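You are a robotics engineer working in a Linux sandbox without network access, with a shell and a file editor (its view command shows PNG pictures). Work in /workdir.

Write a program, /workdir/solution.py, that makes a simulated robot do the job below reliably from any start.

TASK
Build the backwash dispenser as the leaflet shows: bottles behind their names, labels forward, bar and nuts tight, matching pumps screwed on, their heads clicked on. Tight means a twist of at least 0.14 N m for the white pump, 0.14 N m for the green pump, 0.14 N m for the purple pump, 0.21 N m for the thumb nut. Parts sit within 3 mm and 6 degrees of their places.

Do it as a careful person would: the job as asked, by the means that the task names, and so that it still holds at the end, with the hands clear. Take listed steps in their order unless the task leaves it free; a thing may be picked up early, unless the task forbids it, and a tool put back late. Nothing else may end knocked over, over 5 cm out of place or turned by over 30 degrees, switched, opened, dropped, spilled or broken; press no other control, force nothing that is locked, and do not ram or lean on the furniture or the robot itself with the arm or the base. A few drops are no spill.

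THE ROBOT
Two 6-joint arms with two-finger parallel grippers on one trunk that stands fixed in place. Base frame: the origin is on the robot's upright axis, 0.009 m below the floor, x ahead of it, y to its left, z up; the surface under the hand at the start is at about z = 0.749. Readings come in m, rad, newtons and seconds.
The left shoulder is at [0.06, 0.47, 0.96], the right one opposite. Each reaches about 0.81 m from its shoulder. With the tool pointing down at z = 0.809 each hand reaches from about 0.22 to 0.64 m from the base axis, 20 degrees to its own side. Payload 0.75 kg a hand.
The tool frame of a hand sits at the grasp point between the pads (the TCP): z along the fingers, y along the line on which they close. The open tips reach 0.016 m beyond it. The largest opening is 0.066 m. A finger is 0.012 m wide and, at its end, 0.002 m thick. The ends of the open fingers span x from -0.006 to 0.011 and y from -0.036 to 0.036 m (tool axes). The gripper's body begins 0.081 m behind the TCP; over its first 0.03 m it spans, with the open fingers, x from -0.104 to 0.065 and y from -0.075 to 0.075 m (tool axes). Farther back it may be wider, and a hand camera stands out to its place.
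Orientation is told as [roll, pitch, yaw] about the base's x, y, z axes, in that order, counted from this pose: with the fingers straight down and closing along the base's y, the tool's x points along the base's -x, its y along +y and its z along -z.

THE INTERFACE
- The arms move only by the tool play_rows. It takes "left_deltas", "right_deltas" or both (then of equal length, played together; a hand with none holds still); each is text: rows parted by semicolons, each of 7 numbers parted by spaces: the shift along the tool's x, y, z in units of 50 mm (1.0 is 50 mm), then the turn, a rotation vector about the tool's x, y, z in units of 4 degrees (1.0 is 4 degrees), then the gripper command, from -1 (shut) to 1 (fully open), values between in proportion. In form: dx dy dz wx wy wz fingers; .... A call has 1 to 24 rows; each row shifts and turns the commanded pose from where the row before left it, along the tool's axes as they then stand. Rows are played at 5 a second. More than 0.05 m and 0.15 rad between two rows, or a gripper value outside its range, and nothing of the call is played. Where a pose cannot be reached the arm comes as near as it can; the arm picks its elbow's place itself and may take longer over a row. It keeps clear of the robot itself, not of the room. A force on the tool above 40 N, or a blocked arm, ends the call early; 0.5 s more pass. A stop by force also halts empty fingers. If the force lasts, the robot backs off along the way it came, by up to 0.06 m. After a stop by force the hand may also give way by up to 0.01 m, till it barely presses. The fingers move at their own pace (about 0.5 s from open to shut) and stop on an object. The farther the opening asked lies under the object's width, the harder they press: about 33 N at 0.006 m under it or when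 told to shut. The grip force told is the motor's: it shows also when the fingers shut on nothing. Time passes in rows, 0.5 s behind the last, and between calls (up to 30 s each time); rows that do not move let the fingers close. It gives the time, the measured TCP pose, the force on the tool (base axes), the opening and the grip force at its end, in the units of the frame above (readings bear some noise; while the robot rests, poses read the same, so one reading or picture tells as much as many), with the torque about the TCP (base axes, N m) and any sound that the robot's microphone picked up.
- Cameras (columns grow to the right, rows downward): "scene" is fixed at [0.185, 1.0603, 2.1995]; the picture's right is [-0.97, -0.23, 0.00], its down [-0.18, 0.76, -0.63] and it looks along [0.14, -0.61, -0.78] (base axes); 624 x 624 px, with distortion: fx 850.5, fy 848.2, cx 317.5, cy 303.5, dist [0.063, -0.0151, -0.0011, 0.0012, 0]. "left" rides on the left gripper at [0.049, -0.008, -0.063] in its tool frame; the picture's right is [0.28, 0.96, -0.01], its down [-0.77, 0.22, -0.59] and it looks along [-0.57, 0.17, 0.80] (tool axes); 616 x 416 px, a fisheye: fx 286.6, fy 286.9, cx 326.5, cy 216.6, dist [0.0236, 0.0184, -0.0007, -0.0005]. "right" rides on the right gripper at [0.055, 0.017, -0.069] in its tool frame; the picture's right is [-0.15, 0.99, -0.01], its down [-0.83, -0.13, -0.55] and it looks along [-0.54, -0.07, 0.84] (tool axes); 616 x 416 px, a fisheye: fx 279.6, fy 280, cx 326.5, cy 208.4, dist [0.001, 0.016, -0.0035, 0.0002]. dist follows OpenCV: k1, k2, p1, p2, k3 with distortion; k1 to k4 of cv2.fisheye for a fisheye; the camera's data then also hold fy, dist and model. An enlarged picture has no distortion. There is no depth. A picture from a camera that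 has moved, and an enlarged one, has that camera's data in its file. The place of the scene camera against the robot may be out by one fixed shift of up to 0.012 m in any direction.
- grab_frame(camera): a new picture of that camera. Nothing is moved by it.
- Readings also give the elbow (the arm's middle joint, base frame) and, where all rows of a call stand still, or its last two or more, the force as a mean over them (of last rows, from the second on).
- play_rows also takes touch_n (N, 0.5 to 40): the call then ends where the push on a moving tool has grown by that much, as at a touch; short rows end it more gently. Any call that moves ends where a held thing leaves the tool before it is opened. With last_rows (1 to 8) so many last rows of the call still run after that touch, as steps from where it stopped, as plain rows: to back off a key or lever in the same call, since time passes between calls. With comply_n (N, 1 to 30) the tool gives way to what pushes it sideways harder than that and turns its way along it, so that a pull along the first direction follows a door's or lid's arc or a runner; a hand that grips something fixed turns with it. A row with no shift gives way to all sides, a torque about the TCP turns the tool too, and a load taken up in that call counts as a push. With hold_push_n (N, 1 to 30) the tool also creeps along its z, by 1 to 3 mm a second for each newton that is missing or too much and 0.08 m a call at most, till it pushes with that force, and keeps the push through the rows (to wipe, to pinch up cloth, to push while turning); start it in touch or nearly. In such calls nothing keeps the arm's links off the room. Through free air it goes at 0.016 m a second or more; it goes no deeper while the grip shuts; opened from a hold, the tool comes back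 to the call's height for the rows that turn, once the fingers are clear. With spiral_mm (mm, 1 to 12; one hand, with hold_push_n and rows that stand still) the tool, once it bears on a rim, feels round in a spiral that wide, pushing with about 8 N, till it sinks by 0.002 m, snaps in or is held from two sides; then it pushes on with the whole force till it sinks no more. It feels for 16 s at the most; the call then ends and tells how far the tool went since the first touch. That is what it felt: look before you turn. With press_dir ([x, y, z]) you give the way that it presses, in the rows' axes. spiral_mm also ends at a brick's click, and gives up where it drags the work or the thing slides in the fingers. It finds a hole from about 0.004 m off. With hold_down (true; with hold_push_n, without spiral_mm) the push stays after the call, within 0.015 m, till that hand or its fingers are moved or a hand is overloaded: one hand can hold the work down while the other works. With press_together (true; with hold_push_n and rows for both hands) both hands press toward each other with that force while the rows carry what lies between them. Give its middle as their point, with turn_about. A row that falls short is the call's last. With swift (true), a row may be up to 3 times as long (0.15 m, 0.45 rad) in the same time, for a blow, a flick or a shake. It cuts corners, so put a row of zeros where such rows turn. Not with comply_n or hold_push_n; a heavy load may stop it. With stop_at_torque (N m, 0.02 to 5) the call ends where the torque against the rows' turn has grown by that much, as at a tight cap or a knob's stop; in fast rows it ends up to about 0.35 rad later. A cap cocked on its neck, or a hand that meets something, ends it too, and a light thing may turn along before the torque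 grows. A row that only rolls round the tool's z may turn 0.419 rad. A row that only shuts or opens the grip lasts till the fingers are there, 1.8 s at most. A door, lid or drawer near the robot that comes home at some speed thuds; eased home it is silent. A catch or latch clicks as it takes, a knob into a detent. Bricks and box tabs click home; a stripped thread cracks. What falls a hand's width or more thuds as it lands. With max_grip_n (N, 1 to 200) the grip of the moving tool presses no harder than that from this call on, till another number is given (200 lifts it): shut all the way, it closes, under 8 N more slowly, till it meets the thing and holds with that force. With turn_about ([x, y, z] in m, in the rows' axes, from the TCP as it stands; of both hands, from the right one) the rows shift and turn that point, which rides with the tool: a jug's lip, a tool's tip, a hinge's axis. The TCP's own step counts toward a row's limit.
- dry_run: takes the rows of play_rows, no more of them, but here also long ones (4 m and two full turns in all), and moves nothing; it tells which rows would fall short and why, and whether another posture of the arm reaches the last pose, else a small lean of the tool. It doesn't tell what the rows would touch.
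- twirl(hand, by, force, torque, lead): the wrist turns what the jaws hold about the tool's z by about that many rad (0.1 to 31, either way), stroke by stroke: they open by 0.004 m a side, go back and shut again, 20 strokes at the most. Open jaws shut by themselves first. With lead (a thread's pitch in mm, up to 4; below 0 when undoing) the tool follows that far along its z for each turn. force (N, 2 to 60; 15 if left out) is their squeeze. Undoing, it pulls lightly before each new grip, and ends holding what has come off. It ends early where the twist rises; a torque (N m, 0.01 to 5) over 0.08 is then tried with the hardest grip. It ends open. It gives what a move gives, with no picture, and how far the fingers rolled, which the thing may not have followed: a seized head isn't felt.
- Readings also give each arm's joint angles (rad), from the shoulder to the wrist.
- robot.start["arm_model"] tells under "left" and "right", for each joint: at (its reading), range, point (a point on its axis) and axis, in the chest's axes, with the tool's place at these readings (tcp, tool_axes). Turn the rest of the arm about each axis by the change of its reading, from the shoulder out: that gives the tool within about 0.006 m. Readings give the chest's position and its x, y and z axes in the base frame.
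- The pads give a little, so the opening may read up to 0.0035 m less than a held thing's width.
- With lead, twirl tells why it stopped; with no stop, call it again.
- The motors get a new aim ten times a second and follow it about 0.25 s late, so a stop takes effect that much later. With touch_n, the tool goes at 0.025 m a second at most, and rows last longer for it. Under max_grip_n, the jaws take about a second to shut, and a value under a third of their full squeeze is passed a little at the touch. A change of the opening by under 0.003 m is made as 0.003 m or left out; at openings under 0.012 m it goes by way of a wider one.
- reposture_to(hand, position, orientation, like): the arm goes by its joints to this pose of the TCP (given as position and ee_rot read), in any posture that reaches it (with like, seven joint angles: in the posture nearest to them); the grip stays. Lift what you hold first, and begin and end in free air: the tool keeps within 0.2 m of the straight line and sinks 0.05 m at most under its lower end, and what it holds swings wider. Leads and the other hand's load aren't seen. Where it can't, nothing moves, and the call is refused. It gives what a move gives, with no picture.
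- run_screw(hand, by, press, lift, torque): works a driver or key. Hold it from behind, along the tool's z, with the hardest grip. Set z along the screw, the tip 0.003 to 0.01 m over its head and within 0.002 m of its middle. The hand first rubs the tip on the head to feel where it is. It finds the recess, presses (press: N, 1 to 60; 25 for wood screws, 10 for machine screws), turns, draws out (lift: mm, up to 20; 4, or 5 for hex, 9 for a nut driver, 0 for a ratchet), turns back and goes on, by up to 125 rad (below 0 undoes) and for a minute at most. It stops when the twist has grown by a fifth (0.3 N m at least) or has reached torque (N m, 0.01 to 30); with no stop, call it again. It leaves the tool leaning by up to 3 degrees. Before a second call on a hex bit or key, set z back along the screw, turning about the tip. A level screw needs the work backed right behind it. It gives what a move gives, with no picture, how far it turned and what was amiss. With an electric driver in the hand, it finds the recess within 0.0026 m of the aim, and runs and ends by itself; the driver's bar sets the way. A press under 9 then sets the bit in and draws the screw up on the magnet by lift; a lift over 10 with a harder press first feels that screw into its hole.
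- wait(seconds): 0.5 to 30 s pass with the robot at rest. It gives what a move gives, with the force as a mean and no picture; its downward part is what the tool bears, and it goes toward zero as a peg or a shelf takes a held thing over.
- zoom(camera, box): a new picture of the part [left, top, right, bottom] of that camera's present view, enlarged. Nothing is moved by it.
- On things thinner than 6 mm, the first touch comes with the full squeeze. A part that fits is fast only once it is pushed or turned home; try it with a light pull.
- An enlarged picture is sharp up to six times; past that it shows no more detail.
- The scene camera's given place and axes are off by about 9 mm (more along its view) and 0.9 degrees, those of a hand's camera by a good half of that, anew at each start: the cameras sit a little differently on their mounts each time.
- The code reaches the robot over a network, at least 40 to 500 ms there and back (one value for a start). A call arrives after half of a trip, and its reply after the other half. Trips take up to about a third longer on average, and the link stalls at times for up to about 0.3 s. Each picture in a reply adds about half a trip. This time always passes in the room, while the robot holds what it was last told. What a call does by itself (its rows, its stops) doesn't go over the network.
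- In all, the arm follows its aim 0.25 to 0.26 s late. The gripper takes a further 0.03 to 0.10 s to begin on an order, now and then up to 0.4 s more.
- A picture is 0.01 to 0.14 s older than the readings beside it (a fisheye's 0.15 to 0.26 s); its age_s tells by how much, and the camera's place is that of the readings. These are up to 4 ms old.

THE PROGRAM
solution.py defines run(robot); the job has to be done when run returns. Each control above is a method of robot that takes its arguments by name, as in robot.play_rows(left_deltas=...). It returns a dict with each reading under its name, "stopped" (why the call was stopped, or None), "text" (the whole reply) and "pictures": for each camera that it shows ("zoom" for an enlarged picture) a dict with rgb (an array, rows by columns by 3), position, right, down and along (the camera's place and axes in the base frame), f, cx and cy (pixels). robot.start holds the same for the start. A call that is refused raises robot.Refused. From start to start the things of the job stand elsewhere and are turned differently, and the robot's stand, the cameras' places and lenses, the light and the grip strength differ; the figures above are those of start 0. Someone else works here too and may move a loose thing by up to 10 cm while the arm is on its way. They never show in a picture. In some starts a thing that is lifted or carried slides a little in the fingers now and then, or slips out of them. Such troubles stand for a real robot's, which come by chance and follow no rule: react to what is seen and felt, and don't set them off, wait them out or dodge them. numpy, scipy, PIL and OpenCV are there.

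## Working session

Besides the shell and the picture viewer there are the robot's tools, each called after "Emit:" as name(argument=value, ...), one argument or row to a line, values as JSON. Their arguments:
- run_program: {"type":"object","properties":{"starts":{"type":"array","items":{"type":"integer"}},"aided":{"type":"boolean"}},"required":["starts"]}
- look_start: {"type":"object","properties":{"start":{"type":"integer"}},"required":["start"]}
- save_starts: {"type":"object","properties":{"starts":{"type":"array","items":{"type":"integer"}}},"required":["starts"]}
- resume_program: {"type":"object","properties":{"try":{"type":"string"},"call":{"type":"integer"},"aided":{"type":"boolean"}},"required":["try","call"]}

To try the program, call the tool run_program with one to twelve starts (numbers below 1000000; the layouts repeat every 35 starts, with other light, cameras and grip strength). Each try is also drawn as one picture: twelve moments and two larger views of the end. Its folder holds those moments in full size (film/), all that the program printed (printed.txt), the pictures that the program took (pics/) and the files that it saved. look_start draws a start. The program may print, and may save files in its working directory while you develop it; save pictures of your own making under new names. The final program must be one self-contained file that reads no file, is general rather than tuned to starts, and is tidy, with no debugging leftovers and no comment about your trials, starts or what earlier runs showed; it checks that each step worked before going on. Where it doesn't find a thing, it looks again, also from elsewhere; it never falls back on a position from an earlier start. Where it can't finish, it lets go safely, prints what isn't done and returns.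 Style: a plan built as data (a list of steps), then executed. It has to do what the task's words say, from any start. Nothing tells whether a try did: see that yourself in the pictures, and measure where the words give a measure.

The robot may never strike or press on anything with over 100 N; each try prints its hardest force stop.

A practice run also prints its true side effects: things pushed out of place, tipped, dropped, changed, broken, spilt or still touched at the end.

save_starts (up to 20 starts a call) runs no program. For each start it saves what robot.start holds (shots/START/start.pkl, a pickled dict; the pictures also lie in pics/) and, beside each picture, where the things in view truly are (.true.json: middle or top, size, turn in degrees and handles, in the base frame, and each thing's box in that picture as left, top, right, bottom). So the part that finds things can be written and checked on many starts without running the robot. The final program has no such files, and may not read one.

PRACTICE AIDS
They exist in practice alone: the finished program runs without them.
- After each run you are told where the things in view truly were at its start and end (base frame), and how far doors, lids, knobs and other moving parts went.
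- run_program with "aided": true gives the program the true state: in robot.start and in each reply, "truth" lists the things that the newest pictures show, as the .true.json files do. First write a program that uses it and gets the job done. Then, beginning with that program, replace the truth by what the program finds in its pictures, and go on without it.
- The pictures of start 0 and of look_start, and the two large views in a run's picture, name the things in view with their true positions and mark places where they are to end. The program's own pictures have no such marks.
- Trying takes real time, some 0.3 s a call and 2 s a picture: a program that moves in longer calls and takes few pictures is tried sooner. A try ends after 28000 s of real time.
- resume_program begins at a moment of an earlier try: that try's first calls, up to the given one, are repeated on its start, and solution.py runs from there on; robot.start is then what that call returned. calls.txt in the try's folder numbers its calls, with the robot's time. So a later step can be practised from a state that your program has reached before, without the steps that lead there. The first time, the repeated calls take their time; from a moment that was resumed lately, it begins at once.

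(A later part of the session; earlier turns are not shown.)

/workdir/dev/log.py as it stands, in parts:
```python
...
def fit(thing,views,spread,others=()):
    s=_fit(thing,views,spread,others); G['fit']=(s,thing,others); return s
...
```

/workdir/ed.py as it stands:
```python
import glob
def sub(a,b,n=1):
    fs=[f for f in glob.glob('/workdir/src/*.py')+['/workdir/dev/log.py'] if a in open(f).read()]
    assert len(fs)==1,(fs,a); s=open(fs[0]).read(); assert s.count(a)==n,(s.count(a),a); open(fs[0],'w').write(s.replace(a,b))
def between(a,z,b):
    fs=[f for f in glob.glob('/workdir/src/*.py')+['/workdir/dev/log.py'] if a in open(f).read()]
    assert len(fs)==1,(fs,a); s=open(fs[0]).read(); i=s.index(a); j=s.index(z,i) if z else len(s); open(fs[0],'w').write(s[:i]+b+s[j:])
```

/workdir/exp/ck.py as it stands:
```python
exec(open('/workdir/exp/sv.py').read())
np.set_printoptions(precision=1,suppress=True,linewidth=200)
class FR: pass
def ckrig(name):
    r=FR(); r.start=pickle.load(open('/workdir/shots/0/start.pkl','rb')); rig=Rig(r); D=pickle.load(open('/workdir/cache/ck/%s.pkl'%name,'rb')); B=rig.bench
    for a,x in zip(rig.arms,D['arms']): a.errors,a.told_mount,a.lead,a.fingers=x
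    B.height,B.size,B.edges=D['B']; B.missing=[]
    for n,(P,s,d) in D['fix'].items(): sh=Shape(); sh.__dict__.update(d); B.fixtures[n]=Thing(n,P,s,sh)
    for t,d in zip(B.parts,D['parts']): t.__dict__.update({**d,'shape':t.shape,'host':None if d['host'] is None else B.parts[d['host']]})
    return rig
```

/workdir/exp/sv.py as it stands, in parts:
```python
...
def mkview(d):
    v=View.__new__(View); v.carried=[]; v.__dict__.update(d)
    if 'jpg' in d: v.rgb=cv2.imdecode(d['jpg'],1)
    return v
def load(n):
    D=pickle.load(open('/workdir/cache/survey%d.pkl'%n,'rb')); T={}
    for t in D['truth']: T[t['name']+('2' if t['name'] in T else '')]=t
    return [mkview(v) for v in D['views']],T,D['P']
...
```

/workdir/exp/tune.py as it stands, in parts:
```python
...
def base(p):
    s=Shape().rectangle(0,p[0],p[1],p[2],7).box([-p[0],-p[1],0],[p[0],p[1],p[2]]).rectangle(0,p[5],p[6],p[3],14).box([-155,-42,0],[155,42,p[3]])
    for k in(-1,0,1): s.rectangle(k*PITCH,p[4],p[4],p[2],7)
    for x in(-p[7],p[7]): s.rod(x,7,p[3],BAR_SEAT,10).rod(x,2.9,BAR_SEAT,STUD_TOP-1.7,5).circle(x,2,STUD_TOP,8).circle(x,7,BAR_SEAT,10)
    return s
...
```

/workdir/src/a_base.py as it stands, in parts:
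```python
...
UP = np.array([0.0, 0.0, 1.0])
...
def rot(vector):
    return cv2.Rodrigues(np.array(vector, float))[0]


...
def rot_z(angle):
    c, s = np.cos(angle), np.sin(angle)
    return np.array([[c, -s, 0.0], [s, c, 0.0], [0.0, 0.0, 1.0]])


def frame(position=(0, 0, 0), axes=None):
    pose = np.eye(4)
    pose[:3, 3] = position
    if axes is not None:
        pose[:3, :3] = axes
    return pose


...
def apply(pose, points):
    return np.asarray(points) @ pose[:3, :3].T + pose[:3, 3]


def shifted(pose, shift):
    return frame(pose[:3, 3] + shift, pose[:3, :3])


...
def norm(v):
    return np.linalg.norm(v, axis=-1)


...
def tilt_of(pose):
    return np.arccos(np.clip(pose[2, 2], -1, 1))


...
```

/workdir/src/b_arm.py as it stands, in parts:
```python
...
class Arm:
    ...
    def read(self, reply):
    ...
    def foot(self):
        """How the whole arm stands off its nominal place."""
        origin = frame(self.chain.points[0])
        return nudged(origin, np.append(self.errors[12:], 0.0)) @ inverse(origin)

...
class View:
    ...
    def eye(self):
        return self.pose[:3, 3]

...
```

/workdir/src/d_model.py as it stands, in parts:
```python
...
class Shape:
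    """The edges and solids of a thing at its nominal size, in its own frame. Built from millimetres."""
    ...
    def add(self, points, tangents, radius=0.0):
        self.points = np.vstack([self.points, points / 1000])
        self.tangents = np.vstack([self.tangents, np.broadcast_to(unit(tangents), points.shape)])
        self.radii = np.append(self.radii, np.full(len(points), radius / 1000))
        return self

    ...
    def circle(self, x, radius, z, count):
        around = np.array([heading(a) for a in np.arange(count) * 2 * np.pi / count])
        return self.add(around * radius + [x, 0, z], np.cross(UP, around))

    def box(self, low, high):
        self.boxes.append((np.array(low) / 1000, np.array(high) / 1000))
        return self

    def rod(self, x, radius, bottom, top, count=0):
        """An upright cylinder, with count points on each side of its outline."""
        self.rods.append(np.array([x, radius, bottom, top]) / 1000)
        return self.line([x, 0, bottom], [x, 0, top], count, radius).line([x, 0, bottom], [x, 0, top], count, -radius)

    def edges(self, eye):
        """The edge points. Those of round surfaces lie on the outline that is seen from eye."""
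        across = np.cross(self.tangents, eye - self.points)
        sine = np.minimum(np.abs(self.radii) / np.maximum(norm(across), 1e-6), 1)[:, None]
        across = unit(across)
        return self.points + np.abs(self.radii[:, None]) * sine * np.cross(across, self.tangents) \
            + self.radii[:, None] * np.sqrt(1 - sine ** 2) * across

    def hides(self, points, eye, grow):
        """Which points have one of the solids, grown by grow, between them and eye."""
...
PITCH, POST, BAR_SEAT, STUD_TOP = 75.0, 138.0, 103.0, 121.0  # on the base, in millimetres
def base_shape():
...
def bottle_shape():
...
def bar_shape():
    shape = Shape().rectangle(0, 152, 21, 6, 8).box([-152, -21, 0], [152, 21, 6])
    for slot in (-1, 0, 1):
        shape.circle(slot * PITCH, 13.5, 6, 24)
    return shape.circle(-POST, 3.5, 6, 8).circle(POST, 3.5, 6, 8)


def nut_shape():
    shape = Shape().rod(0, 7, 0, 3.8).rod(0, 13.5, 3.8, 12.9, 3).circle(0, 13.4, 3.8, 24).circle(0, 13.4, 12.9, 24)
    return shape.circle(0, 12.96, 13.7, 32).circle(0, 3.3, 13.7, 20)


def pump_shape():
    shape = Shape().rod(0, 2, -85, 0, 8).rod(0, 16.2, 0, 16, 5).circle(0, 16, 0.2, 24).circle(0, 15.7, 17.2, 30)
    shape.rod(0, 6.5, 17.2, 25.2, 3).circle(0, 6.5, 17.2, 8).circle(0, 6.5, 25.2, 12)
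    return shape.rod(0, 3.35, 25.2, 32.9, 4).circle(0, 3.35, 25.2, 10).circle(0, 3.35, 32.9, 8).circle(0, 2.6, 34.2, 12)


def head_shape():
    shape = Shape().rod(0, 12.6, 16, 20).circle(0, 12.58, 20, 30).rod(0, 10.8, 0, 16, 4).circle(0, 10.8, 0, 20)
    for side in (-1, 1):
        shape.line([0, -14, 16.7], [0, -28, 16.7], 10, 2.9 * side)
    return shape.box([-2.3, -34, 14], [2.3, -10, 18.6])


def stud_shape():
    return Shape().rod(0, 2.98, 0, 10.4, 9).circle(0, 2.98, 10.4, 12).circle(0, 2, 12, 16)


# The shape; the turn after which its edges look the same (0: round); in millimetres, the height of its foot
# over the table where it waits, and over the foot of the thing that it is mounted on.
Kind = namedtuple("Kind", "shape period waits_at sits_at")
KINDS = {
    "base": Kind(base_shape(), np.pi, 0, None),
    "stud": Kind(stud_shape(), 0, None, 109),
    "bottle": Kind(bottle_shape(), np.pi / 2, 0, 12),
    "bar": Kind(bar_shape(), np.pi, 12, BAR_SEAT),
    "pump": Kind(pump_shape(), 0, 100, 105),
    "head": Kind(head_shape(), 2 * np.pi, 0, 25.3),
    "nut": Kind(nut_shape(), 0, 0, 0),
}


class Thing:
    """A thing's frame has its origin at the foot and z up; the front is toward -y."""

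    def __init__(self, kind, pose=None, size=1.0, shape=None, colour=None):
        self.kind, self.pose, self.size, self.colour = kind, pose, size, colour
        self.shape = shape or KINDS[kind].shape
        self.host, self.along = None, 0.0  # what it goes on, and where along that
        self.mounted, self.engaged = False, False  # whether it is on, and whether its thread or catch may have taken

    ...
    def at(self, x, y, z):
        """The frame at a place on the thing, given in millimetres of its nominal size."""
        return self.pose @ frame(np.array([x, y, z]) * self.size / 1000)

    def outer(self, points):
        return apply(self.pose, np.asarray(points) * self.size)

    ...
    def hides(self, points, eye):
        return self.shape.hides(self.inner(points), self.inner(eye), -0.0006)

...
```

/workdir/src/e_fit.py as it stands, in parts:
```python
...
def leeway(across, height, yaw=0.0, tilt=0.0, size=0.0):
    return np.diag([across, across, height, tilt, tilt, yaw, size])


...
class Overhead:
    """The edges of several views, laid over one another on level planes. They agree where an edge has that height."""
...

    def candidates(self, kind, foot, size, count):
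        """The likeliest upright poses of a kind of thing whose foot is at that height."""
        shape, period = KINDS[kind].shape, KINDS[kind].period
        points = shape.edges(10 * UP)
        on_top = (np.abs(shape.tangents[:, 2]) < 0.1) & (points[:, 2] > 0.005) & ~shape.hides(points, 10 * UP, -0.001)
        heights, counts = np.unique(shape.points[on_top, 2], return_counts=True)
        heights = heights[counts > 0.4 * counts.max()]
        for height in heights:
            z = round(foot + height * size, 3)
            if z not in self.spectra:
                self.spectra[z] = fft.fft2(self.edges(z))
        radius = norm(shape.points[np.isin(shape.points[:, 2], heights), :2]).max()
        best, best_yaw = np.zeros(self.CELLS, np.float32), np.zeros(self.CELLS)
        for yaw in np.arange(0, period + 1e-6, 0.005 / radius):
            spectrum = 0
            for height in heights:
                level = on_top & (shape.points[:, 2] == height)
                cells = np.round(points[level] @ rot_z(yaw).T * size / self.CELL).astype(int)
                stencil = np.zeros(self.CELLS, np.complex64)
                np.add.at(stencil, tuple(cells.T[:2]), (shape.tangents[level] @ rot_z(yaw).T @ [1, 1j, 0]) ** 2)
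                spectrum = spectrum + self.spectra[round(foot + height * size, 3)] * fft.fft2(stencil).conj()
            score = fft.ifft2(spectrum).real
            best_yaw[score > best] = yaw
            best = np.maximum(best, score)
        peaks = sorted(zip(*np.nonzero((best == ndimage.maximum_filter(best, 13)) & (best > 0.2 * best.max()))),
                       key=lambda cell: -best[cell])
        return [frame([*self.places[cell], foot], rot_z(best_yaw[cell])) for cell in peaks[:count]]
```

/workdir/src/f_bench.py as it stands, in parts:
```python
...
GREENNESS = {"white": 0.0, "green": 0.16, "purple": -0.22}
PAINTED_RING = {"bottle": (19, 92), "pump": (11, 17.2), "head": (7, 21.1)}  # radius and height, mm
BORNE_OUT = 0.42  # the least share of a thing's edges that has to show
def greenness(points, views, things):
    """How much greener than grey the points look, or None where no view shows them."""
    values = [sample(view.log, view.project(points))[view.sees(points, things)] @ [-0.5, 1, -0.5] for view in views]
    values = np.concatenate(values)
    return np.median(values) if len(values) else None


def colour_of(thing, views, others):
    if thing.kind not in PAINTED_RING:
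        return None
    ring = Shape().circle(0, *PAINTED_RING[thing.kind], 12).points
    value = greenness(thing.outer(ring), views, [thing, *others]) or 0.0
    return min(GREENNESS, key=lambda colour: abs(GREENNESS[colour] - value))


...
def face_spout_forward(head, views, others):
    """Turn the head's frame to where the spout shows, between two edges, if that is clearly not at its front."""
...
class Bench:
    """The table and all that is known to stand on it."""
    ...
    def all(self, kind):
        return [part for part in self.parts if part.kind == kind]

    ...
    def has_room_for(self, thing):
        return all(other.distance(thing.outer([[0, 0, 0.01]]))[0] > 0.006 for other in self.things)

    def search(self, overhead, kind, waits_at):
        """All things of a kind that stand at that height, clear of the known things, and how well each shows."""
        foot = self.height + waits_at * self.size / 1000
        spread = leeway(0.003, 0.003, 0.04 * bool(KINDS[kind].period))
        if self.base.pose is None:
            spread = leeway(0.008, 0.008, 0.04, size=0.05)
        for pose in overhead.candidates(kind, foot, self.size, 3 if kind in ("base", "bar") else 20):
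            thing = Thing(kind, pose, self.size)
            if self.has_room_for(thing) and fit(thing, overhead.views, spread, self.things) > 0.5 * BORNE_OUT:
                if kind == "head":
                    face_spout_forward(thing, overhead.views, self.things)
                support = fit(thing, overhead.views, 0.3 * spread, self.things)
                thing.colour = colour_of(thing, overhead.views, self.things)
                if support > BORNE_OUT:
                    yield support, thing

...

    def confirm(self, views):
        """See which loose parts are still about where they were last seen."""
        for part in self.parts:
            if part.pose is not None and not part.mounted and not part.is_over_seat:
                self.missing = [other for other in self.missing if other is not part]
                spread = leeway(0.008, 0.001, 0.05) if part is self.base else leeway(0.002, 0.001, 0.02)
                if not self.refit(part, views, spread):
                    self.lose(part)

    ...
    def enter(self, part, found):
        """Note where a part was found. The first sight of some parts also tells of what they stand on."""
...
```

View /workdir/v/a.jpg

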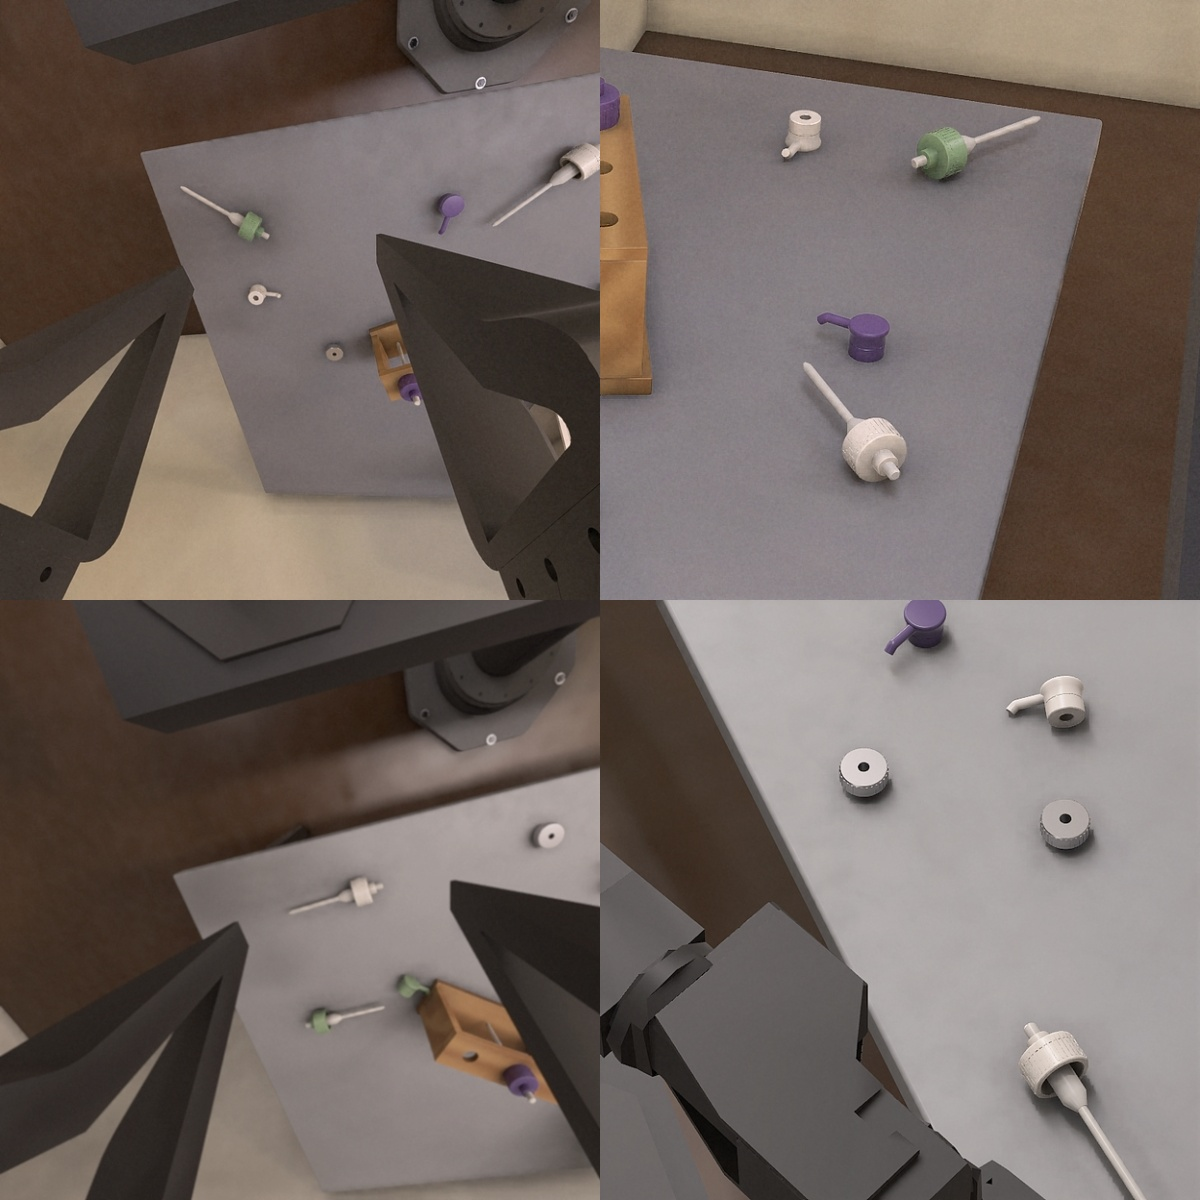

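```bash
cd /workdir && cat > /tmp/e.py <<'E'
from ed import *
sub('''    return shape.circle(0, 12.96, 13.7, 32).circle(0, 3.3, 13.7, 20)''',
'''    return shape.circle(0, 12.96, 13.7, 32).circle(0, 3.3, 13.7, 20).circle(0, 7, 0, 24).circle(0, 3.3, 0, 16)''')
sub('''Shape().rod(0, 2, -85, 0, 8).rod(0, 16.2, 0, 16, 5).circle(0, 16, 0.2, 24).circle(0, 15.7, 17.2, 30)
''','''Shape().rod(0, 2, -85, -20, 8).rod(0, 5, -20, 0)
    shape.rod(0, 16.2, 0, 16, 5).circle(0, 16, 0.2, 24).circle(0, 15.7, 17.2, 30)
''')
sub('''    return shape.box([-2.3, -34, 14], [2.3, -10, 18.6])''','''    return shape.box([-2.3, -34, 14], [2.3, -10, 18.6]).circle(0, 4, 0, 12)''')
between('# The shape; the turn after which','class Thing','''# The shape; the turn after which its edges look the same (0: round); in millimetres, the height of its foot
# over the table where it waits, and over the foot of the thing that it is mounted on; the other ways in which it can
# come to rest on the table, each as a turn about its own axis and a tilt.
Kind = namedtuple("Kind", "shape period waits_at sits_at falls")
KINDS = {
    "base": Kind(base_shape(), np.pi, 0, None, []),
    "stud": Kind(stud_shape(), 0, None, 109, []),
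    "bottle": Kind(bottle_shape(), np.pi / 2, 0, 12, [(0, np.pi / 2)]),
    "bar": Kind(bar_shape(), np.pi, 12, BAR_SEAT, [(0, 0)]),
    "pump": Kind(pump_shape(), 0, 100, 105, [(0, np.pi / 2)]),
    "head": Kind(head_shape(), 2 * np.pi, 0, 25.3, [(0.3, 1.48), (np.pi - 0.3, 1.48), (0, np.pi)]),
    "nut": Kind(nut_shape(), 0, 0, 0, [(0, np.pi / 2), (0, np.pi)]),
}


def resting(kind, size, turn, tilt):
    """The pose of a thing that rests on the table, turned and tilted so, against the place under its foot."""
    axes = rot([0, tilt, 0]) @ rot_z(turn)
    return frame(-UP * size * np.min(KINDS[kind].shape.edges(10 * axes[1]) @ axes[2]), axes)


''')
between('    def candidates(self',None,'''    def candidates(self, kind, stance, size, count):
        """The likeliest poses of a kind of thing: the stance, turned about the upright and shifted over the table."""
        shape, sky = KINDS[kind].shape, 10 * stance[2, :3]
        period = KINDS[kind].period if abs(stance[2, 2]) > 0.9 else 2 * np.pi
        points, tangents = apply(stance, size * shape.edges(sky)), shape.tangents @ stance[:3, :3].T
        on_top = (np.abs(tangents[:, 2]) < 0.6) & ~shape.hides(shape.edges(sky), sky, -0.001)
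        layers = np.round((points[on_top, 2].max() - points[:, 2]) / 0.005)
        found, counts = np.unique(layers[on_top], return_counts=True)
        levels = {round(np.median(points[level, 2]), 3): level
                  for level in (on_top & (layers == layer) for layer in found[counts > 0.3 * counts.max()])}
        for z in levels.keys() - self.spectra.keys():
            self.spectra[z] = fft.fft2(self.edges(z))
        best, best_yaw = np.zeros(self.CELLS, np.float32), np.zeros(self.CELLS)
        for yaw in np.arange(0, period + 1e-6, 0.009 / np.ptp(points[:, :2], axis=0).max()):
            spectrum = 0
            for z, level in levels.items():
                cells = np.round(points[level] @ rot_z(yaw).T / self.CELL).astype(int)
                stencil = np.zeros(self.CELLS, np.complex64)
                np.add.at(stencil, tuple(cells.T[:2]), (tangents[level] @ rot_z(yaw).T @ [1, 1j, 0]) ** 2)
                spectrum = spectrum + self.spectra[z] * fft.fft2(stencil).conj()
            score = fft.ifft2(spectrum).real
            best_yaw[score > best] = yaw
            best = np.maximum(best, score)
        peaks = sorted(zip(*np.nonzero((best == ndimage.maximum_filter(best, 13)) & (best > 0.2 * best.max()))),
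                       key=lambda cell: -best[cell])
        return [frame([*self.places[cell], 0], rot_z(best_yaw[cell])) @ stance for cell in peaks[:count]]
''')
sub('''PAINTED_RING = {"bottle": (19, 92), "pump": (11, 17.2), "head": (7, 21.1)}  # radius and height, mm''',
'''PAINTED_RING = {"bottle": (17, 86), "pump": (9, 11), "head": (7, 13)}  # radius and height of a ring inside it, mm''')
sub('''greenness(thing.outer(ring), views, [thing, *others])''','''greenness(thing.outer(ring), views, others)''')
between('    def search(self','    def confirm','''    def search(self, overhead, kind, stance):
        """All things of a kind that rest in that stance, clear of the known things, and how well each shows."""
        spread = leeway(0.003, 0.003, 0.04)
        if self.base.pose is None:
            spread = leeway(0.008, 0.008, 0.04, size=0.05)
        count = 3 if kind in ("base", "bar") else 30
        for pose in overhead.candidates(kind, shifted(stance, UP * self.height), self.size, count):
            thing = Thing(kind, pose, self.size)
            if self.has_room_for(thing) and fit(thing, overhead.views, spread, self.things) > 0.5 * BORNE_OUT:
                if kind == "head":
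                    face_spout_forward(thing, overhead.views, self.things)
                support = fit(thing, overhead.views, 0.3 * spread, self.things)
                thing.colour = colour_of(thing, overhead.views, self.things)
                if support > BORNE_OUT:
                    yield support, thing

    def stances(self, kind):
        """How the missing things of a kind may rest. One that was seen before may have fallen since."""
        parts = [part for part in self.missing if part.kind == kind]
        if parts:
            yield frame(UP * KINDS[kind].waits_at * self.size / 1000)
        if any(part.pose is not None for part in parts):
            yield from (resting(kind, self.size, *fall) for fall in KINDS[kind].falls)

    def find_missing(self, overhead):
        """Where several kinds of thing would fit in one place, the best seen wins."""
        def wanted(kind, colour):
            return [part for part in self.missing if (part.kind, part.colour) == (kind, colour)]

        if self.base in self.missing:
            for _, found in sorted(self.search(overhead, "base", np.eye(4)), key=lambda entry: -entry[0])[:1]:
                self.enter(self.base, found)
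        if self.base in self.missing:
            return
        sightings = [sighting for kind in KINDS for stance in self.stances(kind)
                     for sighting in self.search(overhead, kind, stance)]
        for _, found in sorted(sightings, key=lambda entry: -entry[0]):
            if wanted(found.kind, found.colour) and self.has_room_for(found):
                self.enter(wanted(found.kind, found.colour)[0], found)

''')
E
PYTHONPATH=. python3 /tmp/e.py; cat > exp/t2.py <<'E'
exec(open('/workdir/exp/ck.py').read())
_s=Bench.search
def s2(self,o,k,w):
    r=list(_s(self,o,k,w)); S.extend(r); return r
Bench.search=s2
MID={'bottle':[0,0,.059],'pump':[0,0,-.0254],'head':[0,-.0112,.0105],'nut':[0,0,.007]}
for n in list(range(35,41))[int(sys.argv[1])::2]:
    D=pickle.load(open('/workdir/cache/drop%d.pkl'%n,'rb')); V=[mkview(v) for v in D['views']]; rig=ckrig('%d_9999.0'%n); B=rig.bench; S=[]
    B.missing=B.all('head')+B.all('nut')+B.all('pump')[:2]+B.all('bottle')[:2]; M=list(B.missing); t0=time.time(); B.find_missing(Overhead(V))
    def true(f): return [t for t in D['truth'] if t['name'].endswith(f.kind) and norm(f.outer(MID[f.kind])-t['centre'])<.018]
    def good(f): return any(abs(t['tilt']-np.degrees(tilt_of(f.pose)))<15 and (f.colour or '') in t['name'] for t in true(f))
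    print(n,'%.0fs'%(time.time()-t0),'missing',[str(m) for m in B.missing],'WRONG',[str(p) for p in M if p not in B.missing and not good(p)])
    f=lambda s,t:'%s%d:%.2f'%(t.kind[0],round(np.degrees(tilt_of(t.pose))),s)
    S.sort(key=lambda e:-e[0]); print('  ',' | '.join(' '.join(f(s,t)+'*'*good(t) for s,t in S if t.kind==p.kind and norm(t.place-p.place)<.02) for p in M)); print('   false',*[f(s,t) for s,t in S if not true(t) and min(norm(t.place-p.place) for p in M)>.03][:6])
E
(OMP_NUM_THREADS=1 python3 exp/t2.py 0 > /tmp/o0 2>&1 &  OMP_NUM_THREADS=1 python3 exp/t2.py 1 > /tmp/o1 2>&1; wait); cat /tmp/o0 /tmp/o1
```

```text
35 43s missing [] WRONG ['green head']
   h180:0.85* h0:0.51 | h0:0.46 | h0:0.77* | n0:0.74* n180:0.50 | n0:0.70* n180:0.49 | p90:0.70* | p90:0.64* | b0:0.69* | b90:0.73*
   false h85:0.57 h85:0.52 n180:0.52 h85:0.51 h85:0.51 b90:0.50
37 49s missing [] WRONG ['nut']
   h85:0.74* h180:0.53 | h180:0.72* | h0:0.71* | n180:0.89 | n0:0.75* n180:0.48 | p90:0.65* | p90:0.62* | b90:0.72* | b90:0.63*
   false n90:0.64 n90:0.64 h85:0.58 h85:0.58 n90:0.57 n90:0.56
39 38s missing [] WRONG ['white head']
   h85:0.72 h85:0.67 | h180:0.73* | h180:0.75* h85:0.44 | n0:0.79* n180:0.53 | n0:0.74* n180:0.48 | p90:0.70* | p90:0.59* | b0:0.57* | b90:0.64*
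   false h85:0.59 h85:0.53 n180:0.51 h85:0.45 h85:0.44 h85:0.43
36 28s missing ['purple head', 'green pump'] WRONG []
   h0:0.80* | h180:0.74* |  | n0:0.72* n180:0.45 | n0:0.72* n180:0.42 | p90:0.61* |  | b90:0.68* | b90:0.66*
   false n180:0.63 h85:0.57 h85:0.51 n180:0.51 h85:0.49 h85:0.47
38 36s missing ['green head'] WRONG []
   h85:0.76* |  | h0:0.69* | n0:0.73* n180:0.45 | n0:0.65* | p90:0.56* | p90:0.51* | b90:0.72* | b90:0.72*
   false b90:0.48 b90:0.45 b0:0.43 h85:0.43 h85:0.43
40 46s missing ['white pump'] WRONG []
   h180:0.76* | h180:0.70* | h0:0.82* | n0:0.73* n180:0.52 n180:0.46 | n0:0.71* n180:0.51 |  | p90:0.68* | b90:0.70* | b90:0.61*
   false h85:0.50 h0:0.50 h85:0.49 h85:0.48 h85:0.48 h85:0.48
```

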